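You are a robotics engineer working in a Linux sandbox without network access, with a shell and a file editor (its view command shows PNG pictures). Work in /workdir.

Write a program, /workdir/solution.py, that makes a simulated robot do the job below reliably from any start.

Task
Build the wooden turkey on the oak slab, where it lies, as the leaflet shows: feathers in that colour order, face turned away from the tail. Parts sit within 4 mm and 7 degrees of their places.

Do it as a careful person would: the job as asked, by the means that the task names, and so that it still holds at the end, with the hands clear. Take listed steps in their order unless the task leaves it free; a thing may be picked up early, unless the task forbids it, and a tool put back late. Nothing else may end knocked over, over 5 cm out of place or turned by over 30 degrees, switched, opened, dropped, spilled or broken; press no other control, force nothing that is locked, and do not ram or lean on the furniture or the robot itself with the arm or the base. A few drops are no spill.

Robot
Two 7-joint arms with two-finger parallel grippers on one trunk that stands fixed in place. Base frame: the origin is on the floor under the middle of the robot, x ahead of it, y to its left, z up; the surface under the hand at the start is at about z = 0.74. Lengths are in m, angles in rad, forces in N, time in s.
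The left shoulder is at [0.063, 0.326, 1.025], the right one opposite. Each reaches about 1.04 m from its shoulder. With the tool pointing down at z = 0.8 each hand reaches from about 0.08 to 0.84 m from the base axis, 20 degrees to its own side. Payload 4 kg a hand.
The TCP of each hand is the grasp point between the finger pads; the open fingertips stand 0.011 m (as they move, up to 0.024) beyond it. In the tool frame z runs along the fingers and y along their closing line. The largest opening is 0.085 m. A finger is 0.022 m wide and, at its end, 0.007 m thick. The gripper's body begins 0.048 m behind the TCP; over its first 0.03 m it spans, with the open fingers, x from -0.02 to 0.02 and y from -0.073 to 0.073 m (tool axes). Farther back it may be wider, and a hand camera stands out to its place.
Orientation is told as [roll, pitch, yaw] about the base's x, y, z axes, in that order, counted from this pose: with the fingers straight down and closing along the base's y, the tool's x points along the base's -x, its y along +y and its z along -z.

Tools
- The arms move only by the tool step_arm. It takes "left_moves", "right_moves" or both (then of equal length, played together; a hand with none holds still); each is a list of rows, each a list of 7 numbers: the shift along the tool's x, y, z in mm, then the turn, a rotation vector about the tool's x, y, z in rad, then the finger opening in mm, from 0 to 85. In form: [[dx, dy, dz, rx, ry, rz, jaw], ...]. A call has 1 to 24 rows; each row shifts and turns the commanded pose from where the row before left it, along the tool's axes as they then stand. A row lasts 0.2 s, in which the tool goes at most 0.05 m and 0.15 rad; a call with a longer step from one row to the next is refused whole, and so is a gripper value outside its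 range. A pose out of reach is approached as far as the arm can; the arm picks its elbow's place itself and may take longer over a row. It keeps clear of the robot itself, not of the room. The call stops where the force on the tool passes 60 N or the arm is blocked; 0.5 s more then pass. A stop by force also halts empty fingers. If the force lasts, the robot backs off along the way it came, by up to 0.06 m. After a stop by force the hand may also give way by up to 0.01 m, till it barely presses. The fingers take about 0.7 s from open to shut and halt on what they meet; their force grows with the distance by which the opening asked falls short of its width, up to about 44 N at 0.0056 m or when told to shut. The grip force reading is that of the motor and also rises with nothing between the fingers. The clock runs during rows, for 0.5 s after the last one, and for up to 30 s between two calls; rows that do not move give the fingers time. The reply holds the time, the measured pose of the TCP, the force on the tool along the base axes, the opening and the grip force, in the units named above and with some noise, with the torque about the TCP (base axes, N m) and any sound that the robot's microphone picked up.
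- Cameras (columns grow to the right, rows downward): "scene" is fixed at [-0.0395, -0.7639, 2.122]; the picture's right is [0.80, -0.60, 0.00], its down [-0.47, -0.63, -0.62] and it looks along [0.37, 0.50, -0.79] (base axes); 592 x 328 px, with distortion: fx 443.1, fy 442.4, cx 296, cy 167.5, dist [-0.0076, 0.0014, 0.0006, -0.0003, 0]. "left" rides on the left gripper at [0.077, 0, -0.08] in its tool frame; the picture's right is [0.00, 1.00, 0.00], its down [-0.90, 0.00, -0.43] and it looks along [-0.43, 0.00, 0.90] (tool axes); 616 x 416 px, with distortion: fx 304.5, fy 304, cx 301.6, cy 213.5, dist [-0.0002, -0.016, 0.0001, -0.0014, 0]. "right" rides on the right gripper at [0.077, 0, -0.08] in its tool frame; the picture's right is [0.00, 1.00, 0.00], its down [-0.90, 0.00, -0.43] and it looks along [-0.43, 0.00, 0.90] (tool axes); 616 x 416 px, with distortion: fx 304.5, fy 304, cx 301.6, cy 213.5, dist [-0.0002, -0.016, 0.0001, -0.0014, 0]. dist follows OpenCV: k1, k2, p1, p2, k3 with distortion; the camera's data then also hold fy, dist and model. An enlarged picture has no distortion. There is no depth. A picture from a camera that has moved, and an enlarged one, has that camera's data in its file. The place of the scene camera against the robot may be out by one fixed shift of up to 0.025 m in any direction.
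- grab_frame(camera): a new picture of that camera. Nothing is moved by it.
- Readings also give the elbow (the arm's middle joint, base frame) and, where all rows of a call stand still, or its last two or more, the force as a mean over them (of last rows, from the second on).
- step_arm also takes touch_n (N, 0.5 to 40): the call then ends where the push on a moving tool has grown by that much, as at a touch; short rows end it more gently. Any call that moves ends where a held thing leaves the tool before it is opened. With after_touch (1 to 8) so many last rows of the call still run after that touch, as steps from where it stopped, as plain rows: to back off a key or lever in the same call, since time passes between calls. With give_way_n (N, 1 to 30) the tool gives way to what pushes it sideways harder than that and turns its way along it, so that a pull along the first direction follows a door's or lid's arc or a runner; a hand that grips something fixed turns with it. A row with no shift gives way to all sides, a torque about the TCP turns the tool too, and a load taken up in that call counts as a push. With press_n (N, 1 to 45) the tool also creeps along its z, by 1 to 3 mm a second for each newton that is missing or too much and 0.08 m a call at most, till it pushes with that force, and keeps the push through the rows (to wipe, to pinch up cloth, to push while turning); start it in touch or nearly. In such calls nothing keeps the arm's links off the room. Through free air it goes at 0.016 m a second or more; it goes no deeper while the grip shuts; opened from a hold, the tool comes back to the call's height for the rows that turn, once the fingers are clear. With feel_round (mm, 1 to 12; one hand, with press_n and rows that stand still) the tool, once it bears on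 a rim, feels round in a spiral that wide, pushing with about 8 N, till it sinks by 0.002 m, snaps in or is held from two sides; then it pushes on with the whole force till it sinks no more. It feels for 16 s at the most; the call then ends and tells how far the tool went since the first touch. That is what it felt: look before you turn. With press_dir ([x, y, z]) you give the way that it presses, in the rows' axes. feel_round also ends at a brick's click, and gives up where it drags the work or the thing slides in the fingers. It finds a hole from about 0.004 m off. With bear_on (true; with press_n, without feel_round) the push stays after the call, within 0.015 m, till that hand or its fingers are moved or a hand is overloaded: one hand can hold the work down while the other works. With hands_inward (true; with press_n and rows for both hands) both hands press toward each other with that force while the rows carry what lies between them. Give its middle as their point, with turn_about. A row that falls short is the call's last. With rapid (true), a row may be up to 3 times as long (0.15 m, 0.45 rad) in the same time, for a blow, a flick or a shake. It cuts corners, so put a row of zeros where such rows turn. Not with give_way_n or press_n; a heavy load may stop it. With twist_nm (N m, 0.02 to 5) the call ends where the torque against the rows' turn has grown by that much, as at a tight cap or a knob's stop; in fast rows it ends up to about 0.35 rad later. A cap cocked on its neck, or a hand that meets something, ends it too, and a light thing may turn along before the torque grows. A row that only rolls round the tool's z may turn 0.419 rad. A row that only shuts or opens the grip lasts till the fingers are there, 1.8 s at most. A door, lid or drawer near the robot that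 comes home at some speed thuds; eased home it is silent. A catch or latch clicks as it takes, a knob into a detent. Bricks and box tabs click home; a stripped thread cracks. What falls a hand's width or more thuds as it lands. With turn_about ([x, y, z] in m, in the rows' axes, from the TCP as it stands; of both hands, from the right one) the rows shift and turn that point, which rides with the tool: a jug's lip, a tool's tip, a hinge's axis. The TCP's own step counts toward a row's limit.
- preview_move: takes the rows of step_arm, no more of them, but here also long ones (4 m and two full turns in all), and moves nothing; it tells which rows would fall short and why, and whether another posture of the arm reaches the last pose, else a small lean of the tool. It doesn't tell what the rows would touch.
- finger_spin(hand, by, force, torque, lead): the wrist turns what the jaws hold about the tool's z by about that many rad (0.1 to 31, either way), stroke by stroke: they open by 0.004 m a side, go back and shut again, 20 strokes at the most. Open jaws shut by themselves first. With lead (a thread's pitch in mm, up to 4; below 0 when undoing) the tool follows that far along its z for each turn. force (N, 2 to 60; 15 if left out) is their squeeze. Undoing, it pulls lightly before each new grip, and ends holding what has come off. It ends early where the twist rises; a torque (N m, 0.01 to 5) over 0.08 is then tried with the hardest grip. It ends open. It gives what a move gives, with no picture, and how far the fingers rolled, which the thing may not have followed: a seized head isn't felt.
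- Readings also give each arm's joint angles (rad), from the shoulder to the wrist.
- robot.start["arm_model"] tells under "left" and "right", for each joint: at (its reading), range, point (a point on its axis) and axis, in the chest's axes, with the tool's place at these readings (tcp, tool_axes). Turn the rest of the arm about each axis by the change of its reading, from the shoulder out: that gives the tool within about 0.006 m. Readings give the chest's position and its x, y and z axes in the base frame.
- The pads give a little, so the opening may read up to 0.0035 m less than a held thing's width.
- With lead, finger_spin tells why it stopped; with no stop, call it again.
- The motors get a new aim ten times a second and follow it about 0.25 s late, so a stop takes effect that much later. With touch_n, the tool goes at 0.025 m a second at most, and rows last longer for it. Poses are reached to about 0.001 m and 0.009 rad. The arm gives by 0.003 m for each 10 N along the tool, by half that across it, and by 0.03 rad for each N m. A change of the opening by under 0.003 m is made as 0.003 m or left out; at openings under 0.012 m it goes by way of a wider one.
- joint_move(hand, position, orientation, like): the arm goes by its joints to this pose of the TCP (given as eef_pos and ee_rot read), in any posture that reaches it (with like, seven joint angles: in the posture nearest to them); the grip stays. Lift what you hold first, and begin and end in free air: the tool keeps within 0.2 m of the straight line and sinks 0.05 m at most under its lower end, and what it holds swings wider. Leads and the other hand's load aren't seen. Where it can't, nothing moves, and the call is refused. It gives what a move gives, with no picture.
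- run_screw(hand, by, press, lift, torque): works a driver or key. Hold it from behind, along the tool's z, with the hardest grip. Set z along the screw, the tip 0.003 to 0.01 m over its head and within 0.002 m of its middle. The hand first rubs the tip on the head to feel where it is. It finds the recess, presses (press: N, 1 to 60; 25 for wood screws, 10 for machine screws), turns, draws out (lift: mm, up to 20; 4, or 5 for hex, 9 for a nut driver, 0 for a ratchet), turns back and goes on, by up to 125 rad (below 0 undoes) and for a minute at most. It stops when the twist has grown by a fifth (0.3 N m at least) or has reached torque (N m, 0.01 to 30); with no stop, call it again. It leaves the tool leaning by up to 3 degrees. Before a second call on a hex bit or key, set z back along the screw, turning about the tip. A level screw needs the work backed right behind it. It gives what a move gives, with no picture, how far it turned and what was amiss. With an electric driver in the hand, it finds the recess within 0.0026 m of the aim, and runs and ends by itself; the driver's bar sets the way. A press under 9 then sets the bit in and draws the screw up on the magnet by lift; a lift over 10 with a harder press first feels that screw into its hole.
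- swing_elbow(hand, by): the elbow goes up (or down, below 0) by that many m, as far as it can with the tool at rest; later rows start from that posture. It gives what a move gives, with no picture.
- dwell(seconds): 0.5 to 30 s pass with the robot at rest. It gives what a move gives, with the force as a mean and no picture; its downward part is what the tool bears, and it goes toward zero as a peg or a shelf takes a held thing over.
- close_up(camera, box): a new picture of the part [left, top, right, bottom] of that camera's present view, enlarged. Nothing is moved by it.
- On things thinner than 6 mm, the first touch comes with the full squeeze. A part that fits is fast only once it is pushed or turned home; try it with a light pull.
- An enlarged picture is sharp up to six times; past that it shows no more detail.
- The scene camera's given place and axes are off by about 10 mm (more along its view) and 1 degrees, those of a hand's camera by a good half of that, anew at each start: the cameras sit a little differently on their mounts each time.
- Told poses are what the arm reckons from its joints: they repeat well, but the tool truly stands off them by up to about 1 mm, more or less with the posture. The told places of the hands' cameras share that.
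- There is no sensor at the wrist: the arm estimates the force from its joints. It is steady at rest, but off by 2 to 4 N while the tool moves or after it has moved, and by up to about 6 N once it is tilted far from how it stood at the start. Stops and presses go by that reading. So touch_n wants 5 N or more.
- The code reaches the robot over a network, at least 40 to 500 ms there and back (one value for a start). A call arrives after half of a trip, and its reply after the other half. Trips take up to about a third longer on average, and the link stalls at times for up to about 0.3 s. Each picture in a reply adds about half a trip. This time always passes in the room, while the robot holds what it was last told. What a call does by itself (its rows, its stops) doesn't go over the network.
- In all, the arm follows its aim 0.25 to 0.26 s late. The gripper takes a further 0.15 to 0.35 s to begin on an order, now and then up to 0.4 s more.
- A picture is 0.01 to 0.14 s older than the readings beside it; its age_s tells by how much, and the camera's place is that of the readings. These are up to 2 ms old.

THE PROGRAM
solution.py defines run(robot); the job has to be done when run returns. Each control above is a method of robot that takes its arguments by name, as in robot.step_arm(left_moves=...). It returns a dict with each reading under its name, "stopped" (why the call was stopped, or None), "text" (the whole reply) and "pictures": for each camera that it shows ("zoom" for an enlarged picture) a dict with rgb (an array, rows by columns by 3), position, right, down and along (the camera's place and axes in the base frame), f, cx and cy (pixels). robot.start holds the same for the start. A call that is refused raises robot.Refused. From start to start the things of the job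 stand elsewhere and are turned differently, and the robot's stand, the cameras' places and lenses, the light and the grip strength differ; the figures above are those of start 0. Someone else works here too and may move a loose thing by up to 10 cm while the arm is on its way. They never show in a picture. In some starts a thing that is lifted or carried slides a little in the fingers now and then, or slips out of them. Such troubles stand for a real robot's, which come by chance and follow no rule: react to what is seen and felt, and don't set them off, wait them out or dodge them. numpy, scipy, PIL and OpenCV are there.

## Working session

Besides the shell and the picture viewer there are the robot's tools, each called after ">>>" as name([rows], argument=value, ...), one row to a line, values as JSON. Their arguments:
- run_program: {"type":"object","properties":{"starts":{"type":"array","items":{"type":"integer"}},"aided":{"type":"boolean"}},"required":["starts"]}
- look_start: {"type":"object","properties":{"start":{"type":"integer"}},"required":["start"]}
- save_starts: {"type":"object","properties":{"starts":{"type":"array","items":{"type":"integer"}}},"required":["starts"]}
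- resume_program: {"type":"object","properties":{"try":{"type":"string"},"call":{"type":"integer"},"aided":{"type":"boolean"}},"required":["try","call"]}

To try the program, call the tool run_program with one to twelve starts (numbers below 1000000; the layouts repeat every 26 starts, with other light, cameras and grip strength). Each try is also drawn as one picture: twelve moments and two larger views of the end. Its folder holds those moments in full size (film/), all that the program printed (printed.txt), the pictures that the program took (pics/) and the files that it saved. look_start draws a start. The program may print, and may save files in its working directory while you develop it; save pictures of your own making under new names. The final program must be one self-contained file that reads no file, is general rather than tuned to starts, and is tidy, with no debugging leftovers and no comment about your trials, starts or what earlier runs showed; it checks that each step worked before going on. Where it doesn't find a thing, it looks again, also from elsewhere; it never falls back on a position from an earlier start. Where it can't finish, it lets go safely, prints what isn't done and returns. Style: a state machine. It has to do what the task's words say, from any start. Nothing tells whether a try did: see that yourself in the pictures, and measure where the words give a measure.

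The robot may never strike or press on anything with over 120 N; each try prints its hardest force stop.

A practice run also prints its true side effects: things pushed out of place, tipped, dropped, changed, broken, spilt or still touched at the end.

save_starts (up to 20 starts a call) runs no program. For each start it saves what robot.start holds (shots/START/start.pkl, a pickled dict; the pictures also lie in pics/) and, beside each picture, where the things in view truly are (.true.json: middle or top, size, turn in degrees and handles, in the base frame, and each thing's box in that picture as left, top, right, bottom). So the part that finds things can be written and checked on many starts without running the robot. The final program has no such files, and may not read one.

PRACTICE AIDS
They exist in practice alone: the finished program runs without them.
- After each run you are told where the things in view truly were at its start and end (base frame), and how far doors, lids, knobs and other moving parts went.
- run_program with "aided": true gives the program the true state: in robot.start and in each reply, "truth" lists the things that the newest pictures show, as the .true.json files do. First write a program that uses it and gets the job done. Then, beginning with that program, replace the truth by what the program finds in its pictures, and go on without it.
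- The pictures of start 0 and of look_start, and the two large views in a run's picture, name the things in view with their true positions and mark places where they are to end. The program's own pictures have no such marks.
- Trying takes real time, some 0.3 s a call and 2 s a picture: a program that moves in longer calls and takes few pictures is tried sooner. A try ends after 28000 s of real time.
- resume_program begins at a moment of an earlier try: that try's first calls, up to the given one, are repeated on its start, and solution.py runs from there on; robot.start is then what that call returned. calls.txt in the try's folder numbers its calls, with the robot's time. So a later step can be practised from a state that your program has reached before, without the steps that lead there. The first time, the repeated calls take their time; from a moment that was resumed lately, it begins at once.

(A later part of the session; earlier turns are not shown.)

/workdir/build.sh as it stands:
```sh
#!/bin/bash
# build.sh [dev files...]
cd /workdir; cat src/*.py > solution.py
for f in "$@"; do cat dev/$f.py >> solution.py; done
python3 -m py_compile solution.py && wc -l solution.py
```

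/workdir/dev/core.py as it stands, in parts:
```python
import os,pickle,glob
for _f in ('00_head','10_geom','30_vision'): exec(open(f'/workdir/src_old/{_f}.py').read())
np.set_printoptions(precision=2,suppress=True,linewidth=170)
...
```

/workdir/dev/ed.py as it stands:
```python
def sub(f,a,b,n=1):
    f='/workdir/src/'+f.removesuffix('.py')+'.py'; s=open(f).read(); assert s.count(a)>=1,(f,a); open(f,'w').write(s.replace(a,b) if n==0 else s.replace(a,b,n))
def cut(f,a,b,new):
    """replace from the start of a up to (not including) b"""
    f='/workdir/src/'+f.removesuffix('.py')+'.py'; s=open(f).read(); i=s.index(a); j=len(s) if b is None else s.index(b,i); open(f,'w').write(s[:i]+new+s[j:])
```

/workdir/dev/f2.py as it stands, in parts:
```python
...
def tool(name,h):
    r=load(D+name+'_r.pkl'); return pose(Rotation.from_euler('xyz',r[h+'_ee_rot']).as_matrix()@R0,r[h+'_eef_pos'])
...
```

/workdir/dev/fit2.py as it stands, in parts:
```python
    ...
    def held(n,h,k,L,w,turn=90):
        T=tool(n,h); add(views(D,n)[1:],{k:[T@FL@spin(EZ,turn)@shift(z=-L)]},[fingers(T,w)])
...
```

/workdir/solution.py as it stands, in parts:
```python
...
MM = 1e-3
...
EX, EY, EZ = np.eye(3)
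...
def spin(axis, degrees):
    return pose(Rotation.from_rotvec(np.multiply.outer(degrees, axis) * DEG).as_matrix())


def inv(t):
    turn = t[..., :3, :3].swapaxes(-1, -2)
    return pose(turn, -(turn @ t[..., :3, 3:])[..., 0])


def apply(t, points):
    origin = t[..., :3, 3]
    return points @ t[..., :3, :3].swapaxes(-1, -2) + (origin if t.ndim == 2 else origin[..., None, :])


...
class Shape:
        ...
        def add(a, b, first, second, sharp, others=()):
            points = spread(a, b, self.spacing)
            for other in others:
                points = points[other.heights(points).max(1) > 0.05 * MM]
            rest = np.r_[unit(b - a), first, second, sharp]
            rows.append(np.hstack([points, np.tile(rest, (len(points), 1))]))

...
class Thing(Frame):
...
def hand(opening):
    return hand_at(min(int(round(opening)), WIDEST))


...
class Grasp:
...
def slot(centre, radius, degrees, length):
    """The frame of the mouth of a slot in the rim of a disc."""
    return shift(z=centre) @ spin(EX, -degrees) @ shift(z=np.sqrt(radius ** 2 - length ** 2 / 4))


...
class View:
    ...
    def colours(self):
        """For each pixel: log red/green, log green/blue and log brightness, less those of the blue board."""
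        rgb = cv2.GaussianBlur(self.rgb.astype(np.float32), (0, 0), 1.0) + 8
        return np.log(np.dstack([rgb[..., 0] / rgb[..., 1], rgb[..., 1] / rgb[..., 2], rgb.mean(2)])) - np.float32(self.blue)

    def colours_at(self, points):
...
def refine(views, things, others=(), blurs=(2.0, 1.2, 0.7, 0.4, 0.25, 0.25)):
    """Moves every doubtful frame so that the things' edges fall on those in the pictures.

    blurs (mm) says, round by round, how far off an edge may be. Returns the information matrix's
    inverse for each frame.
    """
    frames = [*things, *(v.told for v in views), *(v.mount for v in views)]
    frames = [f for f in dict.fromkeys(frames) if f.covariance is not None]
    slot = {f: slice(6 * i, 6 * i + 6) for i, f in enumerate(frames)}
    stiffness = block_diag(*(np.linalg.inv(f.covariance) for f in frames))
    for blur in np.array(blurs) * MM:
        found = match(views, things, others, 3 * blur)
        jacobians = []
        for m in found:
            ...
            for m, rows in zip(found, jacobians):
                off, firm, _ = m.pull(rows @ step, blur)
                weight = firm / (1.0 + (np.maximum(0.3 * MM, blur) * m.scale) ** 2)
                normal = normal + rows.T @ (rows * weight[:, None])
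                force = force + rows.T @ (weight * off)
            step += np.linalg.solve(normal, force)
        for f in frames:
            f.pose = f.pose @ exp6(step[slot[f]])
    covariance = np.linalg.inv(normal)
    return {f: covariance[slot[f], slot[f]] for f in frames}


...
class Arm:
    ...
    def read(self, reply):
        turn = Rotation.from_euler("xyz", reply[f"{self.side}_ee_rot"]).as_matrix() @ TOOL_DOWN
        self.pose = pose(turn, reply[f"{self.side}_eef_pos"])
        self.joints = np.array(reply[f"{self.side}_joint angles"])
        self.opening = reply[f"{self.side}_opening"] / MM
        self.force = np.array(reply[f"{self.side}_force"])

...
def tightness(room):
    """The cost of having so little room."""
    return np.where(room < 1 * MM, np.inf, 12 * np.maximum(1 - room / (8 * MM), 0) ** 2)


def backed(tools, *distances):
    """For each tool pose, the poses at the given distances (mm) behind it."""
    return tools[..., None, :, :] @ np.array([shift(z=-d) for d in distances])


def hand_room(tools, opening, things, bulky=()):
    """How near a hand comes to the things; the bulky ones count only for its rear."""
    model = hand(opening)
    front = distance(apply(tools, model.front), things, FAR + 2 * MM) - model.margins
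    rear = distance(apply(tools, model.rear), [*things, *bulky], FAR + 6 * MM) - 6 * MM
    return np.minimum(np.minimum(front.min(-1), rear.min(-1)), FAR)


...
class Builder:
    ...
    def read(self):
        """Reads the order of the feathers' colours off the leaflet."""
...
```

```bash
cd /workdir; cat src/50_world.py
```

```text
# ---------------------------------------------------------------- the world and the planner

FAR = 20 * MM
STANDOFF = 55
APPROACH = 38
HAND_OVER_COST = 25
AWKWARD = 20
STEEP = grid(range(0, 180, 15), (-40, -22, -10, 0, 10, 22, 40), (-28, -14, 0, 14, 28))
SLANTED = grid(range(5, 180, 10), (-64, -54, -44, -32, -18, 0, 18, 32, 44, 54, 64), range(-40, 41, 10))
DETOURS = grid((0, -90), (0, 60, 140, 220), (0, 70))[1:]
MEETING_PLACES = [(0.41, 0.0, 0.92), (0.44, 0.0, 0.99)]
MEETING_TURNS = pose(Rotation.random(900, random_state=1).as_matrix())


class Trouble(Exception):
    """A step could not be done as planned."""


class OutOfSight(Trouble):
    """No camera can be brought to see a place."""


class Part(Thing):
    """A part of the turkey. Its seat is its finished pose in the axes of its host."""

    def __init__(self, name, kind, colour, host, entry):
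        super().__init__(kind.shape, np.eye(4))
        self.name, self.kind, self.colour, self.host = name, kind, colour, host
        self.seat = entry @ shift(z=-kind.travel)
        self.known = self.seated = False

    @property
    def goal(self):
        return self.host.pose @ self.seat

    def misfit(self):
        """How far the part's foot is from its finished place, and by what angle the part is turned from it."""
        foot = shift(z=self.kind.travel / 2)
        return gap(self.kind.alike(self.pose, self.goal) @ foot, self.goal @ foot)

    def judge(self, known):
        """Notes whether the part has been seen and, if so, whether it sits in its place."""
        off, tilt = self.misfit()
        self.known, self.seated = known, known and off < 3.5 * MM and tilt < 6.5 * DEG
        if self.seated:
            self.pose = self.kind.alike(self.pose, self.goal)


def parts_in_order(slab, colours):
    """The parts in the order of the leaflet's steps."""
    tail, body = Part("tail", TAIL, "tail", slab, TAIL_MORTISE), Part("body", BODY, "body", slab, BODY_MORTISE)
    head = Part("head", HEAD, "head", body, HEAD_SLOT)
    return [tail, *(Part(f"{c} feather", FEATHER, c, tail, s) for c, s in zip(colours, FEATHER_SLOTS)), body,
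            Part("pumpkin", PUMPKIN, "pumpkin", slab, SLAB_PEG),
            *(Part("wing", WING, "wing", body, s) for s in WING_SLOTS), head, Part("hat", HAT, "hat", head, HEAD_PEG)]


@dataclass
class Way:
    """One use of a grasp: the tool's poses on a short straight path, and the postures there."""
    arm: Arm
    grasp: Grasp
    path: np.ndarray
    joints: np.ndarray
    opening: float
    cost: float

    def swept(self):
        """The arm as it stands at each pose of the path."""
        return [thing for joints, tool in zip(self.joints, self.path)
                for thing in self.arm.things(joints, tool, self.opening)]


@dataclass
class Meeting:
    """A hand-over: the giver's way in and out, and the taker's."""
    give: Way
    take: Way


def tightness(room):
    """The cost of having so little room."""
    return np.where(room < 1 * MM, np.inf, 12 * np.maximum(1 - room / (8 * MM), 0) ** 2)


def backed(tools, *distances):
    """For each tool pose, the poses at the given distances (mm) behind it."""
    return tools[..., None, :, :] @ np.array([shift(z=-d) for d in distances])


def hand_room(tools, opening, things, bulky=()):
    """How near a hand comes to the things; the bulky ones count only for its rear."""
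    model = hand(opening)
    front = distance(apply(tools, model.front), things, FAR + 2 * MM) - model.margins
    rear = distance(apply(tools, model.rear), [*things, *bulky], FAR + 6 * MM) - 6 * MM
    return np.minimum(np.minimum(front.min(-1), rear.min(-1)), FAR)


def link_room(arm, joints, things):
    """How near an arm's two long links come to the things at each of the postures."""
    points, share = arm.chain.forward(joints)[1], np.linspace(0, 1, 7)[:, None]
    links = np.hstack([points[:, [i]] * (1 - share) + points[:, [i + 2]] * share for i in (1, 3)])
    return distance(links, things, 0.2).min(1) - LINK_RADIUS - 15 * MM


def takers(held, grasps, turns):
    """The grasps, each in all its turns, that a second hand can come to while one holds the part.

    Gives for each the turned grasp, the grasp itself and the cost of its tightness.
    """
    out, giver = [], [Thing(hand(held.width).shape, held.tool)]
    for width in {grasp.width for grasp in grasps}:
        options = [(turn @ grasp.tool, grasp) for grasp in grasps if grasp.width == width
                   for turn in thin_out(turns, 8) if held.tool[:3, 2] @ (turn @ grasp.tool)[:3, 2] < 0.3]
        if options:
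            rooms = hand_room(backed(np.array([tool for tool, _ in options]), 0, 20), width + 20, giver).min(1)
            out += [(Grasp(tool, width, grasp.cost), grasp, tightness(room - 3 * MM) + 2 * held.tool[:3, 2] @ tool[:3, 2])
                    for (tool, grasp), room in zip(options, rooms) if room > 4 * MM]
    return out


def lets_go(held, taken):
    """Whether the giving hand can open and back off from the taking one."""
    return hand_room(backed(held.tool, 0, 20), held.width + 14, [Thing(hand(taken.width).shape, taken.tool)]).min() > 4 * MM


def pinches(part, things, arms, angles):
    """Grasps across a part's length, from the given yaws, tilts and leans, with the pads at opposite places."""
    points, found = apply(part.pose, part.shape.fine_skin) - part.centre, {}
    turns = spin(EZ, angles[:, 0]) @ pose(TOOL_DOWN) @ spin(EY, angles[:, 1]) @ spin(EX, angles[:, 2])
    turns = pose(at=part.centre) @ turns
    useful = np.abs(turns[:, :3, 1] @ part.pose[:3, 2]) < 0.42
    tools = backed(turns[useful, None] @ FLIP, 25)[:, :, 0]
    reached = np.any([np.isfinite(arm.chain.solve(tools)[1]).any(-1) for arm in arms], axis=0)
    useful[useful] = (reached & (hand_room(tools, 20, things) > -4 * MM)).any(1)
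    for (yaw, tilt, lean), turn in zip(angles[useful], turns[useful]):
        local = np.float32(points @ turn[:3, :3] / MM)
        x, y, z = local.T
        places = grid(np.arange(x.min(), x.max(), 5), np.arange(z.min() + 4, min(z.max(), z.min() + 36), 2))
        aside, beyond = np.abs(x - np.float32(places[:, :1])), z - np.float32(places[:, 1:])
        sure, maybe = (aside < 9) & (beyond < -2), (aside < 13) & (beyond < 2)
        ends, touches, wedge, slight = [], [], 0, 0
        for side in (-1, 1):
            heights = np.where(sure, side * y, -99)
            top = heights.max(1)
            wedge = wedge + np.where(maybe, side * y, -99).max(1) - top
            touching = np.float32(heights > top[:, None] - 0.7)
            touches.append(touching @ local[:, ::2] / touching.sum(1, keepdims=True))
            ends.append(side * top)
            slight = slight + 8 / touching.sum(1)
        width, middle = ends[1] - ends[0], (ends[0] + ends[1]) / 2
        skew = np.arctan2(np.linalg.norm(touches[0] - touches[1], axis=1), width) / DEG
        depth = places[:, 1] - np.maximum(touches[0], touches[1])[:, 1]
        cost = 3 + (skew / 7) ** 2 + wedge + slight + 0.4 * np.maximum(8 - depth, 0) + np.abs(places[:, 0]) / 25
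        good = np.nonzero((width > 5) & (width < WIDEST - 10) & (skew < 22) & (wedge < 2.2))[0]
        if not len(good):
            continue
        tips = np.c_[places[good, 0], middle[good], places[good, 1]][:, None] + grid((-11, 0, 11), [0], [0])
        tips = np.hstack([tips + np.outer(side * (width[good] / 2 + out), EY)[:, None]
                          for side in (-1, 1) for out in (0, 6, 13)])
        for i, total in zip(good, cost[good] + tightness(distance(apply(turn, tips * MM), things, FAR).min(1))):
            tool = inv(part.pose) @ turn @ shift(places[i, 0], middle[i], places[i, 1] - fingertip(width[i]))
            key = (yaw // 30, tilt, round(places[i, 0] / 10))
            if total < found.get(key, (np.inf,))[0]:
                found[key] = (total, tool, round(width[i]), cost[i])
    best = sorted(found.values(), key=lambda item: item[0])[:80]
    return [Grasp(tool @ roll, width, cost) for _, tool, width, cost in best for roll in FLIP]


def detours(arm, ends, tools, dice):
    """Sets of postures by which a route may go round things: over and behind its ends, then anywhere near."""
    vias = []
    for end, tool in zip(ends, tools):
        moved = np.array([shift(x, 0, z) @ tool @ shift(z=-back) for x, z, back in DETOURS])
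        joints, cost = arm.chain.follow(moved[:, None], end)
        vias.append(joints[np.isfinite(cost), 0])
    yield np.vstack(vias)
    for scatter in (0.2, 0.45, 0.3, 0.6):
        shares = np.clip(dice.uniform(-0.3, 1.3, (30, 1)), 0, 1)
        joints = ends[0] + shares * (ends[1] - ends[0]) + dice.normal(0, scatter, (30, 7)) * (1, 1, 0, 1, 1, 1, 1)
        yield np.clip(joints, arm.chain.limits[:, 0] + JOINT_SPARE, arm.chain.limits[:, 1] - JOINT_SPARE)


def lift_of(part):
    """The shift that takes a part clear: along its length if it stands or is in its place, else straight up."""
    axis = part.pose[:3, 2]
    stands = axis[2] > 0.96 or part.misfit()[0] < 25 * MM
    return pose(at=(axis if stands else EZ) * (part.kind.travel + 25) * MM)


class World:
    """Where everything is thought to be, and how the arms can move among it."""

    def __init__(self, start):
        self.left, self.right = self.arms = Arm(start, "left"), Arm(start, "right")
        self.left.other, self.right.other = self.right, self.left
        self.board = self.slab = self.leaflet = None
        self.parts = []
        self.mishaps, self.shunned, self.dice = [], [], np.random.default_rng(0)

    def start_afresh(self):
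        """Forgets the viewpoints and postures that have given trouble."""
        self.shunned.clear()
        for arm in self.arms:
            arm.chain.dead_ends.clear()

    def stand(self):
        return Thing(LEAFLET_STAND, self.leaflet.pose)

    def things(self, *without):
        if self.board is None:
            return [Thing(TRUNK, np.eye(4)), Thing(ROOM, pose(at=(0.6, -0.08, TABLE_TOP + 0.2)))]
        fixed = [Thing(TRUNK, np.eye(4)), Thing(ROOM, self.board.pose), Thing(STOPPERS, self.board.pose),
                 self.stand(), self.board, self.slab]
        return [t for t in fixed + [p for p in self.parts if p.known] if t not in without]

    def seen(self, *without):
        """The things whose edges show in pictures."""
        return [t for t in [self.board, self.slab, Thing(STOPPERS, self.board.pose)]
                + [p for p in self.parts if p.known] if t not in without]

    def ground(self, points):
        """The points of the table, the board or the slab that lie under the given ones."""
        out = points.copy()
        out[:, 2] = self.board.pose[2, 3] - BOARD_THICKNESS
        for thing in (self.board, self.slab):
            top = thing.shape.solids[0]
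            over = top.heights(apply(inv(thing.pose), points) * (1, 1, 0) + top.centre * EZ).max(1) < 0
            out[over, 2] = thing.pose[2, 3] + top.high[2]
        return out

    def settle(self, part):
        """Sets a loose part that seems to be nearly on the ground exactly on it."""
        corners = apply(part.pose, part.shape.corners)
        afloat = (corners - self.ground(corners))[:, 2].min()
        if abs(afloat) < 4 * MM:
            part.pose = pose(at=-afloat * EZ) @ part.pose

    def clutter(self):
        return [] if self.board is None else [Thing(CLUTTER, self.board.pose)]

    def rooms(self, arm, joints, things, tools, opening):
        """How near an arm's hand, its long links and its load each come to the things, at each of the postures."""
        out = [hand_room(tools, opening, things), link_room(arm, joints, things)]
        if arm.load:
            out.append(distance(apply(tools @ arm.hold, arm.load.shape.skin), things, FAR).min(1))
        return np.array(out)

    def room(self, arm, joints, things, tools, opening=None):
        """How near an arm and its load come to the things or the clutter at each of the postures."""
        opening = opening or arm.opening
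        return np.minimum(self.rooms(arm, joints, things, tools, opening).min(0),
                          hand_room(tools, opening, [], self.clutter()))

    def unsure(self):
        """The space in which parts that have not been found may be standing."""
        found = self.board is None or (self.parts and all(part.known for part in self.parts))
        return [] if found else [Thing(LOW_SPACE, self.board.pose)]

    def obstacles(self, arm):
        return self.things(arm.load) + arm.other.things()

    def route(self, arm, goal, tool):
        """Postures that lead to the goal posture by straight joint moves, or None."""
        (trunk, *things), ends = self.things(arm.load), np.array([arm.joints, goal])

        def rooms(joints):
            tools = arm.chain.forward(joints)[0]
            apart = [self.rooms(arm, joints, group, tools, arm.opening)
                     for group in (things, arm.other.things(), [trunk], self.unsure()) if group]
            return tools[:, :3, 3], np.vstack([*apart, hand_room(tools, arm.opening, [], self.clutter())])

        end_places, end_rooms = rooms(ends)
        if (end_rooms[:, 1] < np.minimum(end_rooms[:, 0], 0))[:6 if arm.load else 4].any():
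            return None

        def clear(joints):
            """Whether the postures keep their distance; near the ends they may be as close as these are."""
            places, room = rooms(joints)
            wanted = (end_rooms[:, None] + 0.25 * np.linalg.norm(places[:, None] - end_places, axis=2)).min(2)
            return (room >= np.minimum(wanted, 18 * MM) - 1.5 * MM).all(0)

        @lru_cache(maxsize=None)
        def free(a, b):
            joints = np.linspace(stops[a], stops[b], int(np.abs(stops[a] - stops[b]).max() / 0.035) + 2)
            return all(clear(joints[i::4]).all() for i in (1, 3, 2, 0) if i < len(joints))

        stops = ends
        if free(0, 1):
            return [goal]
        for more in detours(arm, ends, (arm.pose, tool), self.dice):
            stops = np.vstack([stops, more[clear(more)]]) if len(more) else stops
            times = travel_time(stops[:, None], stops) + 0.3
            for _ in range(400):
                before = dijkstra(times, indices=0, return_predecessors=True)[1]
                if before[1] < 0:
                    break
                path = [1]
                while path[0]:
                    path.insert(0, before[path[0]])
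                blocked = next((leg for leg in zip(path, path[1:]) if not free(*sorted(leg))), None)
                if blocked is None:
                    return list(stops[path[1:]])
                times[blocked] = times[blocked[::-1]] = 0
        return None

    def viewpoints(self, arm, groups, prefer, ranges=(0.25, 0.34), lowest=20, keep_clear=(), screens=()):
        """Tool poses and postures, best first, from which an arm's camera sees each group of points.

        prefer gives a further cost from the tool poses, the lines of sight and the shares seen; screens
        are things that will come into the view later.
        """
        target = np.mean([points.mean(0) for points in groups], 0)
        sights = np.array([(spin(EZ, heading) @ spin(EY, dip))[:3, 0] for dip in range(lowest, 86, 13)
                           for heading in np.arange(0, 360, 18 / np.cos(dip * DEG))])
        eyes = np.vstack([target - reach * sights for reach in ranges])
        rolls = spin(EZ, np.arange(0, 360, 40)) @ spin(EX, -8) @ inv(arm.lens @ arm.mount.pose)
        tools = ((pose(at=eyes) @ facing(target - eyes))[:, None] @ rolls).reshape(-1, 4, 4)
        joints, cost = arm.chain.follow(tools[:, None], arm.joints)
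        eye = np.repeat(np.arange(len(eyes)), len(rolls))
        seen = apply(inv(arm.camera), target)
        if abs(seen[0]) < 0.6 * seen[2] and -0.45 * seen[2] < seen[1] < 0.1 * seen[2] < 0.1 * (max(ranges) + 0.1):
            eyes, eye = np.vstack([eyes, arm.camera[:3, 3]]), np.r_[eye, len(eyes)]
            tools, joints, cost = np.r_[tools, [arm.pose]], np.r_[joints, [[arm.joints]]], np.r_[cost, -2.5]
        keep = np.isfinite(cost)
        if not keep.any():
            return
        tools, joints, cost = tools[keep], joints[keep, 0], cost[keep]
        used, eye = np.unique(eye[keep], return_inverse=True)
        things = self.obstacles(arm)
        share = np.min([1 - hidden(eyes[used, None], thin_out(points, 40), [*things, *screens]).mean(1)
                        for points in groups], 0)
        share = (share / max(share.max(), 0.25))[eye]
        crossed = (arm.other.pose[1, 3] - tools[:, 1, 3]) * arm.sign + 0.05
        cost = cost + 40 * np.maximum(crossed, 0) + prefer(tools, unit(target - eyes[used])[eye], share)
        for place in self.shunned:
            cost += 6 * (np.linalg.norm(eyes[used] - place, axis=1) < 0.09)[eye]
        order = [i for i in np.argsort(cost) if share[i] > 0.2]
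        for first in range(0, len(order), 12):
            batch = order[first:first + 12]
            for i, room in zip(batch, self.room(arm, joints[batch], [*things, *keep_clear, *self.unsure()],
                                                tools[batch])):
                if room >= 18 * MM:
                    yield tools[i], joints[i], cost[i]

    def wariness(self, part, grasp):
        """The cost of a grasp's being like those that have failed on this part."""
        return sum(8 for other, failed in self.mishaps
                   if other is part and (np.array(gap(failed.tool, grasp.tool)) < (10 * MM, 25 * DEG)).all())

    def ways(self, arm, part, where, grasps, outward, gaps, placing):
        """The ways, best first, in which an arm can take a part from a pose or put it there.

        A path runs from the standoff behind the grasp, by the grasp, to where the part is clear.
        """
        things, ways = self.things(part), []
        options = [(grasp, where @ turn @ grasp.tool) for grasp in grasps
                   for turn in part.kind.turns[:None if placing or grasp in part.kind.grasps else 2]]
        options = [(grasp, tool) for grasp, tool in options if tool[2, 2] < 0.2]
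        if not options:
            return ways
        paths = np.array([[tool @ shift(z=-STANDOFF), tool, outward @ tool] for _, tool in options])
        joints, cost = arm.chain.follow(paths[:, ::-1] if placing else paths, arm.joints)
        joints = joints[:, ::-1] if placing else joints
        cost = cost + [grasp.cost + self.wariness(part, grasp) for grasp, _ in options]
        cost += tightness(link_room(arm, joints.reshape(-1, 7), things).reshape(-1, 3).min(1))
        widths = np.array([grasp.width for grasp, _ in options])
        for width in set(widths[np.isfinite(cost)]):
            rows = np.nonzero(np.isfinite(cost) & (widths == width))[0]
            shut = hand_room(paths[rows, 1], width, things, self.clutter())
            rows, shut = rows[shut > 1 * MM], shut[shut > 1 * MM]
            if not len(rows):
                continue
            carried = np.stack([between(np.eye(4), outward, share) @ paths[rows, 1] for share in (0.3, 0.6, 1)], 1)
            shut = np.minimum(shut, hand_room(carried, width, things, self.clutter()).min(1))
            sweep = backed(paths[rows, 1], 0, 18, 36, STANDOFF)
            rooms = [np.minimum(shut, hand_room(sweep, width + extra, things, self.clutter()).min(1)) for extra in gaps]
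            extra_cost = np.array([tightness(room) + 1.5 * i for i, room in enumerate(rooms)])
            ways += [Way(arm, options[row][0], paths[row], joints[row], width + gaps[best], cost[row] + added)
                     for row, best, added in zip(rows, extra_cost.argmin(0), extra_cost.min(0)) if np.isfinite(added)]
        return sorted(ways, key=lambda way: way.cost)

    def picks(self, part):
        """The ways, best first, in which either arm can take a part from where it is."""
        def ways(grasps):
            return [way for arm in self.arms
                    for way in self.ways(arm, part, part.pose, grasps, lift_of(part), (24, 12, 7), False)]

        things = self.things(part)
        found = ways(part.kind.grasps + (pinches(part, things, self.arms, STEEP) if part.pose[2, 2] < 0.96 else []))
        if min((way.cost for way in found), default=np.inf) > AWKWARD:
            found += ways(pinches(part, things, self.arms, SLANTED))
        return sorted(found, key=lambda way: way.cost)

    def placings(self, arm, part, grasps):
        outward = pose(at=part.goal[:3, 2] * (part.kind.travel + APPROACH) * MM)
        return self.ways(arm, part, part.goal, grasps, outward, (14,), True)

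    def meeting(self, part, hold, taken, then):
        """The best place for a hand-over, or None; then is the posture that the taker has to go on to."""
        giver, taker, grasp, things = hold.arm, hold.arm.other, hold.grasp, self.things(part)
        middle, opening = pose(at=-(grasp.tool[:3, 3] + taken.tool[:3, 3]) / 2), taken.width + 20
        places = np.concatenate([pose(at=at) @ MEETING_TURNS @ middle for at in MEETING_PLACES])
        gives, takes = backed(places @ grasp.tool, 0, STANDOFF), backed(places @ taken.tool, STANDOFF, 0)
        give_joints, give_cost = giver.chain.follow(gives, hold.joints[-1])
        take_joints, take_cost = taker.chain.follow(takes, taker.joints)
        cost = give_cost + take_cost + (0 if then is None else travel_time(take_joints[:, 1], then))
        for i in np.argsort(cost)[:min(80, np.isfinite(cost).sum())]:
            links = giver.things(give_joints[i, 0], gives[i, 0], grasp.width)[1:]
            if min(hand_room(gives[i], grasp.width, things, self.clutter()).min(),
                   link_room(giver, give_joints[i], things).min(),
                   self.room(taker, take_joints[i], things + links, takes[i], opening).min()) > 15 * MM:
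                return Meeting(Way(giver, grasp, gives[i], give_joints[i], grasp.width + 14, give_cost[i]),
                               Way(taker, taken, takes[i], take_joints[i], opening, take_cost[i]))
        return None

    def hand_overs(self, part, holds, ends):
        """Hand-overs, best first: to a grasp that can seat the part, then to one that leads to such a grasp."""
        kind, options = part.kind, []
        for hold in holds:
            last = ends[hold.arm.other]
            options += [(hold.cost + cost + last[grasp][0].cost + self.wariness(part, taken), hold, taken,
                         last[grasp][0].joints[2]) for taken, grasp, cost in takers(hold.grasp, last, kind.turns)]
        yield from sorted(options, key=lambda option: option[0])[:60]
        options = [(hold.cost + cost + grasp.cost + self.wariness(part, taken) + 2 * HAND_OVER_COST, hold, taken, None)
                   for hold in holds for taken, grasp, cost in takers(hold.grasp, kind.grasps, kind.turns)]
        for cost, hold, taken, then in sorted(options, key=lambda option: option[0])[:400]:
            if any(tight < 6 and lets_go(taken, last) for last, _, tight in takers(taken, ends[hold.arm], kind.turns)):
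                yield cost, hold, taken, then

    def plan(self, part, holds):
        """The cheapest way on from one of the holds: (hold, placing) or (hold, meeting)."""
        ends, direct, unlike_holds = {arm: {} for arm in self.arms}, (np.inf, None, None), {}
        for arm in self.arms:
            own = [hold for hold in holds if hold.arm is arm]
            for way in self.placings(arm, part, list(dict.fromkeys([hold.grasp for hold in own] + part.kind.grasps))):
                way.cost -= travel_time(arm.joints, way.joints[2])
                for hold in (hold for hold in own if hold.grasp is way.grasp):
                    cost = hold.cost + way.cost + travel_time(hold.joints[-1], way.joints[2])
                    direct = (cost, hold, way) if cost < direct[0] else direct
                if way.grasp in part.kind.grasps:
                    ends[arm].setdefault(way.grasp, []).append(way)
        for hold in holds:
            place = np.round(np.r_[hold.grasp.tool[:3, 3] / (15 * MM), hold.grasp.tool[:3, 2] * 1.5])
            unlike_holds.setdefault((hold.arm, *place), hold)
        if holds and direct[0] > holds[0].cost + HAND_OVER_COST:
            for cost, hold, taken, then in self.hand_overs(part, list(unlike_holds.values())[:16], ends):
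                if cost + HAND_OVER_COST > direct[0]:
                    break
                meeting = lets_go(hold.grasp, taken) and self.meeting(part, hold, taken, then)
                if meeting:
                    return hold, meeting
        if not direct[1]:
            raise Trouble(f"no way to bring the {part.name} to its place")
        return direct[1:]
```

```bash
cd /workdir; cat src/60_rig.py src/70_find.py
```

```text
# ---------------------------------------------------------------- driving the robot

PARKING_PLACES = [(0.4, 0.42, 1.03), (0.4, 0.55, 1.03), (0.25, 0.62, 1.1)]


def floats(values):
    return [float(v) for v in values]


class Rig:
    """Moves the arms and takes pictures, and keeps the world's record of the arms up to date."""

    def __init__(self, robot, world):
        self.robot, self.world = robot, world
        self.told = {}

    def note(self, reply, mover, stopped):
        self.told.pop(mover, None)
        for arm in self.world.arms:
            arm.read(reply)
        if stopped:
            mover.aim = mover.pose
        for arm in self.world.arms:
            if arm.load:
                part = arm.load
                part.pose = arm.pose @ arm.hold
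                if arm.opening < min(0.5 * arm.grasp.width, 4) or (arm is mover and "left the tool" in str(stopped)):
                    arm.load, part.known = None, False
                    raise Trouble(f"the {part.name} slipped out of the {arm.side} hand")

    def rows(self, arm, poses, **options):
        """Plays one row for each pose. Returns why the arm stopped short, or None."""
        for first in range(0, len(poses), 24):
            rows = []
            for target in poses[first:first + 24]:
                step = log6(inv(arm.aim) @ target)
                rows.append(floats([*step[:3] / MM, *step[3:], arm.jaw]))
                arm.aim = target
            reply = self.robot.step_arm(**{f"{arm.side}_moves": rows}, **options)
            stopped = reply["stopped"] or ("out of reach" if "short by" in reply["text"] else None)
            self.note(reply, arm, stopped)
            if stopped:
                return stopped
        return None

    def glide(self, arm, poses, speed=1.0, **options):
        """Moves the tool through the poses, at a share of the greatest speed."""
        path = [arm.aim, *poses]
        marks = np.cumsum([0] + [max(np.divide(gap(a, b), (0.045, 0.135))) / speed + 1e-9
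                                 for a, b in zip(path, path[1:])])
        strides = np.ones(int(marks[-1]) + 2)
        strides[[0, -1]] = 0.5
        places = np.interp(np.cumsum(strides) / strides.sum() * marks[-1], marks, np.arange(len(path)))
        legs = np.minimum(places.astype(int), len(path) - 2)
        return self.rows(arm, [between(path[i], path[i + 1], place - i) for i, place in zip(legs, places)], **options)

    def move(self, arm, poses, speed=1.0):
        """A glide that has to go through."""
        stopped = self.glide(arm, poses, speed)
        if stopped:
            raise Trouble(f"the {arm.side} arm stopped: {stopped}")
        if gap(arm.aim, arm.pose)[0] > 2.2 * MM:
            arm.aim = arm.pose

    def steer(self, arm, tool, speed=1.0):
        """Moves to a pose, aiming past it by as much as the joints now lag."""
        lag = log6(inv(arm.pose) @ arm.aim)
        lag /= max(1, np.linalg.norm(lag[:3]) / (3 * MM), np.linalg.norm(lag[3:]) / (1.5 * DEG))
        stopped = self.glide(arm, [tool @ exp6(lag)], speed)
        if stopped:
            raise Trouble(f"the {arm.side} arm stopped: {stopped}")

    def grip(self, arm, opening):
        opening = float(np.clip(opening, 0, WIDEST))
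        if opening != arm.jaw:
            arm.jaw = opening
            self.rows(arm, [arm.aim])

    def swing(self, arm, joints, tool, splits=2):
        """Goes to a posture by the joints, in halves if the robot will not do it at once."""
        try:
            reply = self.robot.joint_move(hand=arm.side, position=floats(tool[:3, 3]), like=floats(joints),
                                          orientation=floats(Rotation.from_matrix(tool[:3, :3] @ TOOL_DOWN)
                                                             .as_euler("xyz")))
        except self.robot.Refused as refusal:
            if not splits:
                raise Trouble(f"the {arm.side} arm refused a move: {refusal}") from refusal
            middle = (arm.joints + joints) / 2
            self.swing(arm, middle, arm.chain.forward(middle[None])[0][0], splits - 1)
            return self.swing(arm, joints, tool, splits - 1)
        arm.aim = tool
        self.note(reply, arm, reply["stopped"])
        if reply["stopped"]:
            raise Trouble(f"the {arm.side} arm stopped: {reply['stopped']}")

    def go_along(self, arm, stops, tool):
        """Follows a route with rows where these keep the planned postures, else by the joints."""
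        joints = np.vstack([np.linspace(a, b, int(np.abs(b - a).max() / 0.1) + 2)[1:]
                            for a, b in zip([arm.joints, *stops], stops)])
        bends = np.r_[arm.joints[5], joints[:, 5]]
        if abs(arm.joints[2]) < 0.7 and arm.joints[1] > -0.3 and (bends.min() > 0.3 or bends.max() < -0.3):
            tools = arm.chain.forward(np.vstack([arm.joints, joints]))[0]
            slips = [(true - reckoned)[:3, 3] for true, reckoned in ((arm.aim, tools[0]), (tool, tools[-1]))]
            tools[:, :3, 3] += np.linspace(*slips, len(tools))
            stopped = self.glide(arm, [*tools[1:-1], tool])
            if stopped and stopped != "out of reach":
                raise Trouble(f"the {arm.side} arm stopped: {stopped}")
            return
        for stop in stops[:-1]:
            self.swing(arm, stop, arm.chain.forward(stop[None])[0][0])
        self.swing(arm, stops[-1], tool)

    def travel(self, arm, joints, tool):
        """Goes to a pose in the given posture, round whatever is in the way."""
        if gap(arm.pose, tool)[0] < 0.5 * MM and np.abs(arm.joints - joints).max() < 0.01:
            return
        stops = self.world.route(arm, joints, tool)
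        if stops is None:
            self.park(arm.other, arm.things(joints, tool, arm.opening))
            stops = self.world.route(arm, joints, tool)
        if stops is None:
            arm.chain.dead_ends.append(joints)
            raise Trouble(f"no free way for the {arm.side} arm")
        self.go_along(arm, stops, tool)
        spare = np.minimum(arm.joints - arm.chain.limits[:, 0], arm.chain.limits[:, 1] - arm.joints)
        if gap(arm.pose, tool)[0] > 5 * MM or np.abs(arm.joints - joints).max() > 0.6 or spare.min() < 0.08:
            stops = self.world.route(arm, joints, tool) or [joints]
            for stop in stops[:-1]:
                self.swing(arm, stop, arm.chain.forward(stop[None])[0][0])
            self.swing(arm, joints, tool)

    def park(self, arm, keep_clear=(), insist=True):
        """Takes an arm out of the way, to its own side, and away from the given things."""
        tools = np.array([pose(TOOL_DOWN, (x, arm.sign * y, z)) @ spin(EZ, roll)
                          for x, y, z in PARKING_PLACES for roll in range(0, 360, 30)])
        joints, cost = arm.chain.follow(tools[:, None], arm.joints)
        cost += 50 * (self.world.room(arm, joints[:, 0], keep_clear, tools) < 18 * MM)
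        for i in np.argsort(cost)[:4]:
            stops = self.world.route(arm, joints[i, 0], tools[i])
            if stops is not None:
                return self.go_along(arm, stops, tools[i])
        if not insist:
            raise Trouble("the arms cannot get out of each other's way")
        self.park(arm.other, insist=False)
        return self.park(arm, keep_clear, False)

    def keep_side(self, arm, point, distance):
        """Parks an arm unless its hand is that far to its own side of a point."""
        if (arm.pose[1, 3] - point[1]) * arm.sign < distance and arm.pose[1, 3] * arm.sign < 0.4:
            self.park(arm)

    def make_room(self, way):
        """Parks the other arm if it stands in the way."""
        arm = way.arm
        self.keep_side(arm.other, way.path[1, :3, 3], -0.02)
        if self.world.room(arm, way.joints, arm.other.things(), way.path, way.opening).min() < 15 * MM:
            self.park(arm.other, way.swept())

    def view(self, arm, picture):
        told = self.told.setdefault(arm, Frame(camera_pose(picture), doubt(1, 0.1)))
        return View(picture, told, arm.mount, [Thing(hand(arm.opening).jaws, arm.pose), *arm.other.things()], arm.blue)

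    def snap(self, arm):
        return self.view(arm, self.robot.grab_frame(camera=arm.side)["pictures"][arm.side])

    def zoom(self, arm, target, radius):
        """An enlarged picture of the ball round a point."""
        lens, size = arm.picture, np.array(arm.picture["rgb"].shape[1::-1])
        seen = apply(inv(arm.camera), target)
        half = size / size[1] * np.clip(radius * lens["f"] / np.linalg.norm(seen), size[1] / 12, size[1] / 2)
        middle = np.clip(seen[:2] / max(seen[2], 0.01) * lens["f"] + (lens["cx"], lens["cy"]), half, size - half)
        window = [int(v) for v in np.r_[middle - half, middle + half]]
        return self.view(arm, self.robot.close_up(camera=arm.side, box=window)["pictures"]["zoom"])

    def take_viewpoint(self, arm, groups, prefer, **options):
        """Brings an arm's camera to the best viewpoint that it can get to; False if there is none."""
        for _, (tool, joints, _) in zip(range(5), self.world.viewpoints(arm, groups, prefer, **options)):
            if self.world.route(arm, joints, tool) is not None:
                self.travel(arm, joints, tool)
                return True
        return False


# ---------------------------------------------------------------- finding things

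BOARD_CELL = 8 * MM
PATCH_PIXEL = 1.25 * MM
EDGE_BINS = 8
PART_SPREAD = (0.17, 0.2, 0.5)


def likeness(colours, wanted, spread=(0.13, 0.15, 0.55)):
    return np.exp(-0.5 * (((colours - wanted) / spread) ** 2).sum(-1))


def bluest_place(views):
    """The board's rough pose from where the table looks blue, or None."""
    level = TABLE_TOP + BOARD_THICKNESS
    xs, ys = np.arange(-0.3, 1.5, BOARD_CELL), np.arange(-0.9, 0.9, BOARD_CELL)
    cells = np.stack(np.meshgrid(xs, ys, [level]), -1).reshape(-1, 3)
    near = (np.abs(cells[:, :2] - (0.6, 0)) < (0.35, 0.8)).all(1)
    votes = np.zeros(len(cells))
    for view in views:
        seen = np.nonzero(near)[0]
        seen = seen[view.shows(cells[seen], ())]
        if len(seen) > 300:
            colours = view.colours_at(cells[seen])
            warmth = colours[:, :2].sum(1)
            table = np.median(colours[warmth > np.percentile(warmth, 55)], axis=0)
            votes[seen] += likeness(colours, table - TABLE_COLOUR) - likeness(colours, table)
    votes = np.clip(votes, -1, 1).reshape(len(ys), len(xs)).astype(np.float32)
    reach = np.arange(-56, 57) * BOARD_CELL
    grid = np.stack(np.meshgrid(reach, reach, [-1 * MM]), -1).reshape(-1, 3)
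    best = (0.0, None)
    for yaw in range(0, 360, 3):
        points = apply(spin(EZ, -yaw), grid)
        off = BOARD.solids[0].heights(points).max(1)
        wood = distance(points + 5 * MM * EZ, [Thing(BOARD, np.eye(4)), Thing(SLAB, np.eye(4))], 2 * MM) < 0
        pattern = np.where((off < 0) & ~wood, 1.0, -1.0 * (off < 40 * MM)).reshape(len(reach), -1)
        score = cv2.filter2D(votes, -1, (pattern / np.abs(pattern).sum()).astype(np.float32))
        row, column = np.unravel_index(score.argmax(), score.shape)
        if score[row, column] > best[0]:
            best = (score[row, column], pose(at=(xs[column], ys[row], level)) @ spin(EZ, yaw))
    return best[1] if best[0] > 0.25 else None


def gradients(image):
    return [cv2.Sobel(image, -1, *order, scale=1 / 8) for order in ((1, 0), (0, 1))]


def hue(colour):
    """The angle of a colour round the white of paper."""
    return np.arctan2(colour[..., 1] - PAPER_COLOUR[1], colour[..., 0] - PAPER_COLOUR[0])


def name_feathers(colours):
    """Shares the feathers' colour names out among seven measured colours."""
    named = hue(np.array([COLOURS[name] for name in FEATHER_COLOURS]))
    return [FEATHER_COLOURS[i] for i in linear_sum_assignment((hue(np.array(colours))[:, None] - named) ** 2)[1]]


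def fits_colour(views, part, others, rivals=()):
    """Whether the pictures show the part's colour, and not one more like that of a rival."""
    tints = [view.tint(apply(part.pose, part.shape.core), others) for view in views]
    tints = [tint for tint in tints if tint is not None]
    if not tints:
        return False
    tint = np.mean(tints, axis=0)
    nearest = min([part, *rivals], key=lambda other: abs(hue(np.array(COLOURS[other.colour])) - hue(tint)))
    return nearest is part and likeness(tint, COLOURS[part.colour], PART_SPREAD) > 0.004


class Evidence:
    """What a picture shows that the known things do not account for."""

    def __init__(self, view, things, printed=()):
        self.view, self.mask = view, view.explained(things, printed)

    def spots(self, world):
        """Places on the table, the board or the slab with unexplained edges over them."""
        change = np.linalg.norm(np.dstack(gradients(self.view.image)), axis=2)
        edges = (change > 2.4 * EDGE_CONTRAST) & (cv2.dilate(self.mask, np.ones((5, 5))) == 0)
        xs, ys = np.arange(-480, 420, 4), np.arange(-660, 660, 4)
        cells = world.ground(apply(world.board.pose, grid(xs, ys, [0]) * MM))
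        pixels = self.view.project(cells + 12 * MM * EZ).reshape(len(xs), len(ys), 2)
        density = sample(cv2.blur(edges.astype(np.float32), (5, 5)), pixels) * self.view.inside(pixels)
        density = cv2.GaussianBlur(density, (0, 0), 4)
        return cells[((density == cv2.dilate(density, np.ones((9, 9)))) & (density > 0.025)).ravel()]

    def layers(self, spot, radius, colour):
        """For a patch round a spot: how much it speaks for an edge in each direction, and for a colour.

        Also gives the map from points onto the patch.
        """
        view = self.view
        scale = apply(inv(view.camera), spot)[2] / view.focal[0] / PATCH_PIXEL
        size = 2 * int(radius / PATCH_PIXEL)
        origin = size / 2 - scale * view.project(spot)

        def cut(image, **border):
            return cv2.warpAffine(image, np.c_[scale * np.eye(2), origin], (size, size), **border)

        image = cv2.GaussianBlur(view.image, (0, 0), 0.4 / scale) if scale < 0.8 else view.image
        dx, dy = gradients(cut(image, borderMode=cv2.BORDER_REPLICATE))
        unseen = cv2.dilate(cut(self.mask, borderValue=1), np.ones((3, 3))) > 0
        angles = np.arange(EDGE_BINS) * np.pi / EDGE_BINS
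        change = np.array([np.linalg.norm(np.cos(a) * dy - np.sin(a) * dx, axis=2) for a in angles])
        most = change.max(0) + 1e-6
        edges = (change / most) ** 6 * most ** 3 / (most ** 3 + (1.6 * EDGE_CONTRAST) ** 3) * ~unseen
        edges = [cv2.blur(cv2.dilate(layer, np.ones((3, 3))), (3, 3)) for layer in edges]
        edges = [np.maximum(layer, 0.3 * unseen) - 0.15 - 0.6 * cv2.blur(layer, (17, 17)) for layer in edges]
        tinted = 0.3 * (likeness(cut(view.colours), COLOURS[colour], PART_SPREAD) - 0.4)
        return np.array([*edges, tinted], np.float32), lambda points: scale * view.project(points) + origin


def edge_bins(pixels, ahead):
    way = ahead - pixels
    return np.round(np.arctan2(way[..., 1], way[..., 0]) / np.pi * EDGE_BINS).astype(int) % EDGE_BINS


def squared(part, hold, opening):
    """The holds into which the pads may have turned and centred a part; first the one that best fits the opening."""
    closing, pinch, found = hold[1, :3], shift(z=fingertip(opening) - 6), []
    for flat in closing, closing * EX, closing * EY, closing * (EY + EZ):
        axis = hold[:3, :3] @ unit(flat)
        angle = np.arccos(min(axis[1], 1)) / DEG
        turned_hold = pinch @ spin(unit(np.cross(axis, EY)), angle) @ inv(pinch) @ hold
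        x, y, z = apply(turned_hold, part.shape.fine_skin).T / MM
        y = y[(np.abs(x) < 11) & (z < fingertip(opening))]
        if len(y) and angle < 55:
            found.append((abs(np.ptp(y) - opening) + 0.03 * angle, shift(y=-(y.min() + y.max()) / 2) @ turned_hold))
    holds = []
    for _, option in sorted(found, key=lambda item: item[0]):
        holds += [option] if all(gap(option, other)[1] > 8 * DEG for other in holds) else []
    return holds or [hold]


def slides(views, world, part, tool, hold):
    """The likeliest poses, unlike each other, to which a held part has slid and turned between the pads."""
    angles, pinch = np.arange(-45, 46, 3), shift(z=15)
    shifts = pose(at=grid(range(-26, 27, 2), [0], range(-20, 31, 2)) * MM)
    poses = tool @ pinch @ shifts @ spin(EY, angles)[:, None] @ inv(pinch) @ hold
    scores = np.zeros(poses.shape[:2]) - np.abs(angles)[:, None] / 90
    for view in views:
        evidence = Evidence(view, world.seen(part))
        layers, onto = evidence.layers(part.centre, 2 * part.shape.radius + 40 * MM, part.colour)
        for score, row in zip(scores, poses):
            edges = part.shape.outline(apply(inv(row[len(row) // 2]), view.camera[:3, 3]))[::2]
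            rim, ahead = onto(apply(row, edges[:, :3])), onto(apply(row, edges[:, :3] + MM * edges[:, 3:6]))
            x, y = np.moveaxis(np.clip(np.round(rim).astype(int), 0, layers.shape[1] - 1), -1, 0)
            score += layers[edge_bins(rim, ahead), y, x].sum(1) / np.sqrt(len(edges))
    poses, scores, best = poses.reshape(-1, 4, 4), scores.ravel(), []
    corners = apply(poses, thin_out(part.shape.corners, 8))
    for _ in range(6):
        best.append(scores.argmax())
        scores[np.linalg.norm(corners - corners[best[-1]], axis=2).max(1) < 6 * MM] = -np.inf
    return list(poses[best])


def search(evidence, part, turns, spot, heights, reach=28 * MM):
    """Scores and rough poses, best first, of a part that lies near a spot in one of the turns."""
    shape = part.shape
    poses = turns @ pose(at=-shape.centre)
    poses = pose(at=spot - np.outer(apply(poses, shape.corners)[..., 2].min(1), EZ)) @ poses
    steps = np.arange(-reach, reach + MM, 2 * PATCH_PIXEL)
    offsets = grid(steps, steps, np.array(heights) * MM)
    pictures = []
    for item in evidence:
        layers, onto = item.layers(spot, 3 * shape.radius + 2 * reach + 25 * MM, part.colour)
        moves = np.round((onto(spot + offsets) - onto(spot)) / 2).astype(int)
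        windows = np.lib.stride_tricks.sliding_window_view(layers, 2 * np.ptp(moves, axis=0)[::-1] + 1, (1, 2))
        sights = (apply(inv(poses), item.view.camera[None, :3, 3])[:, 0] - shape.centre) @ SIGHTS.T
        pictures.append((windows[..., ::2, ::2], onto, moves.min(0), (moves - moves.min(0)).T, sights.argmax(1)))
    scores = np.zeros(len(poses))
    for i, where in enumerate(poses):
        total = 0
        for windows, onto, low, (column, row), sights in pictures:
            rows = shape.sketches[sights[i]]
            rim, ahead, inner = onto(apply(where, np.stack([rows[:, :3], rows[:, :3] + MM * rows[:, 3:6],
                                                            0.4 * shape.centre + 0.6 * rows[:, :3]])))
            bins = edge_bins(rim, ahead)
            x, y = np.clip(np.round(np.r_[rim, inner]).astype(int) + 2 * low, 0, np.array(windows.shape[2:0:-1]) - 1).T
            sums = windows[np.r_[bins, np.full(len(bins), EDGE_BINS)], y, x].sum(0)
            total = total + sums[row, column] / np.sqrt(len(rows))
        scores[i] = total.max() / len(pictures)
        where[:3, 3] += offsets[total.argmax()]
    order = np.argsort(-scores)
    return scores[order], poses[order]


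def best_fit(views, shape, guesses, others, spread):
    """Fits a shape from each of the guesses. Gives the best fit's pose and the share of it that is borne out."""
    best = (-np.inf, guesses[0], 0.0)
    for guess in guesses:
        for view in views:
            view.told.pose = view.told.guess
        thing = Thing(shape, guess, spread)
        refine(views, [thing], others, (3, 2.2, 1.5, 1, 0.6))
        share, count = support(views, thing, others, 0.6)
        merit = (share - 0.45) * np.sqrt(count)
        buried = np.mean(distance(apply(thing.pose, shape.core), others, MM) < -MM)
        if merit > best[0] and count > 1.2 * len(shape.sketches[0]) and buried < 0.25:
            best = (merit, thing.pose, share)
    return best[1:]


def identify(views, world, part, spot, hunches):
    """The pose of a part that lies near a spot, and how well the pictures bear it out."""
    others = world.seen()
    evidence = [Evidence(view, others, [world.stand()]) for view in views]
    spread = doubt(4, 10, pose(at=part.shape.centre))
    guesses = search(evidence, part, part.kind.resting, spot, range(-9, 20, 3))[1][:5]
    where, share = best_fit(views, part.shape, [*guesses, *hunches], others, spread)
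    if share < 0.8:
        guesses = search(evidence, part, part.kind.leaning, spot, range(-40, 25, 4))[1][:12]
        where, share = best_fit(views, part.shape, [where, *guesses], others, spread)
    return where, share
```

```bash
cd /workdir/dev; python3 - <<'E'
from ed import *
sub('30_vision',"""        return np.log(np.dstack([rgb[..., 0] / rgb[..., 1], rgb[..., 1] / rgb[..., 2], rgb.mean(2)])) - np.float32(self.blue)
""","""        ratios = np.dstack([rgb[..., 0] / rgb[..., 1], rgb[..., 1] / rgb[..., 2], rgb.mean(2)])
        return np.log(ratios) - np.float32(self.blue)
""")
sub('50_world',"""            out += [(Grasp(tool, width, grasp.cost), grasp, tightness(room - 3 * MM) + 2 * held.tool[:3, 2] @ tool[:3, 2])
""","""            out += [(Grasp(tool, width, grasp.cost), grasp, tightness(room - 3 * MM) + 2 * approach @ tool[:3, 2])
""")
sub('50_world',"""    out, giver = [], [Thing(hand(held.width).shape, held.tool)]
""","""    out, giver, approach = [], [Thing(hand(held.width).shape, held.tool)], held.tool[:3, 2]
""")
sub('50_world',"if held.tool[:3, 2] @ (turn @ grasp.tool)[:3, 2] < 0.3]","if approach @ (turn @ grasp.tool)[:3, 2] < 0.3]")
sub('50_world',"""    return hand_room(backed(held.tool, 0, 20), held.width + 14, [Thing(hand(taken.width).shape, taken.tool)]).min() > 4 * MM
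""","""    taker = [Thing(hand(taken.width).shape, taken.tool)]
    return hand_room(backed(held.tool, 0, 20), held.width + 14, taker).min() > 4 * MM
""")
sub('70_find',"""    grid = np.stack(np.meshgrid(reach, reach, [-1 * MM]), -1).reshape(-1, 3)
""","""    window = np.stack(np.meshgrid(reach, reach, [-1 * MM]), -1).reshape(-1, 3)
""")
sub('70_find',"points = apply(spin(EZ, -yaw), grid)","points = apply(spin(EZ, -yaw), window)")
sub('30_vision','''    blurs (mm) says, round by round, how far off an edge may be. Returns the information matrix's
    inverse for each frame.
''','''    blurs (mm) says, round by round, how far off an edge may be.
''')
sub('30_vision','''    covariance = np.linalg.inv(normal)
    return {f: covariance[slot[f], slot[f]] for f in frames}
''','')
E
cd ..; grep -n "= refine(\|return refine" src/*.py; ./build.sh; python3 - <<'E'
import ast,re,collections
s=open('/workdir/solution.py').read(); t=ast.parse(s)
words=collections.Counter(re.findall(r'[A-Za-z_]\w*',s))
defs=set()
for n in ast.walk(t):
    if isinstance(n,(ast.FunctionDef,ast.ClassDef)): defs.add(n.name)
    if isinstance(n,ast.Name) and isinstance(n.ctx,ast.Store): defs.add(n.id)
    if isinstance(n,ast.Attribute) and isinstance(n.ctx,ast.Store): defs.add(n.attr)
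    if isinstance(n,ast.alias): defs.add(n.asname or n.name)
print([d for d in defs if words[d]<2])
for f in ast.walk(t):
    if isinstance(f,ast.FunctionDef):
        st={n.id for n in ast.walk(f) if isinstance(n,ast.Name) and isinstance(n.ctx,ast.Store)}|{a.arg for a in f.args.args}
        ld={n.id for n in ast.walk(f) if isinstance(n,ast.Name) and isinstance(n.ctx,ast.Load)}
        u=st-ld-{'_','self'}
        if u: print(f.name,u)
at=collections.Counter((n.attr,type(n.ctx).__name__) for n in ast.walk(t) if isinstance(n,ast.Attribute))
print([a for a,c in at if c=='Store' and (a,'Load') not in at])
print([i for i,l in enumerate(s.split('\n')) if len(l)>120])
E
grep -n -B3 -A1 "^# -----" solution.py | head -70
```

```text
2342 solution.py
['check_board', 'choose', 'release', 'decide', 'inspect', 'hand_over', 'recover', 'survey', 'rays', 'put_down', 'pick', 'locate', 'give_up']
pinches {'lean'}
slides {'score'}
prefer {'sights'}
prefer {'tools'}
[]
[]
19-from scipy.spatial import ConvexHull
20-from scipy.spatial.transform import Rotation
21-
22:# ---------------------------------------------------------------- geometry
23-
--
346-    return out
347-
348-
349:# ---------------------------------------------------------------- the gripper and the kit
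350-# Sizes are in mm. A part's origin is the tip of its tenon (or the mouth of its hole), with z
--
561-TABLE_COLOUR, PAPER_COLOUR = (0.36, 0.46, 0.32), (0.22, 0.27, 0.3)
562-
563-
564:# ---------------------------------------------------------------- fitting models to pictures
565-
--
765-        frame.pose = where
766-    return [support(views, thing, [*things, *others], 0.5)[0] for thing in things]
767-
768:# ---------------------------------------------------------------- the arms
769-
--
883-                                                     for shape, a, b in zip(LINKS, points, points[1:])]
884-
885-
886:# ---------------------------------------------------------------- the world and the planner
887-
--
1340-            raise Trouble(f"no way to bring the {part.name} to its place")
1341-        return direct[1:]
1342-
1343:# ---------------------------------------------------------------- driving the robot
1344-
--
1523-        return False
1524-
1525-
1526:# ---------------------------------------------------------------- finding things
1527-
--
1737-        guesses = search(evidence, part, part.kind.leaning, spot, range(-40, 25, 4))[1][:12]
1738-        where, share = best_fit(views, part.shape, [where, *guesses], others, spread)
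1739-    return where, share
1740:# ---------------------------------------------------------------- the job
1741-
```

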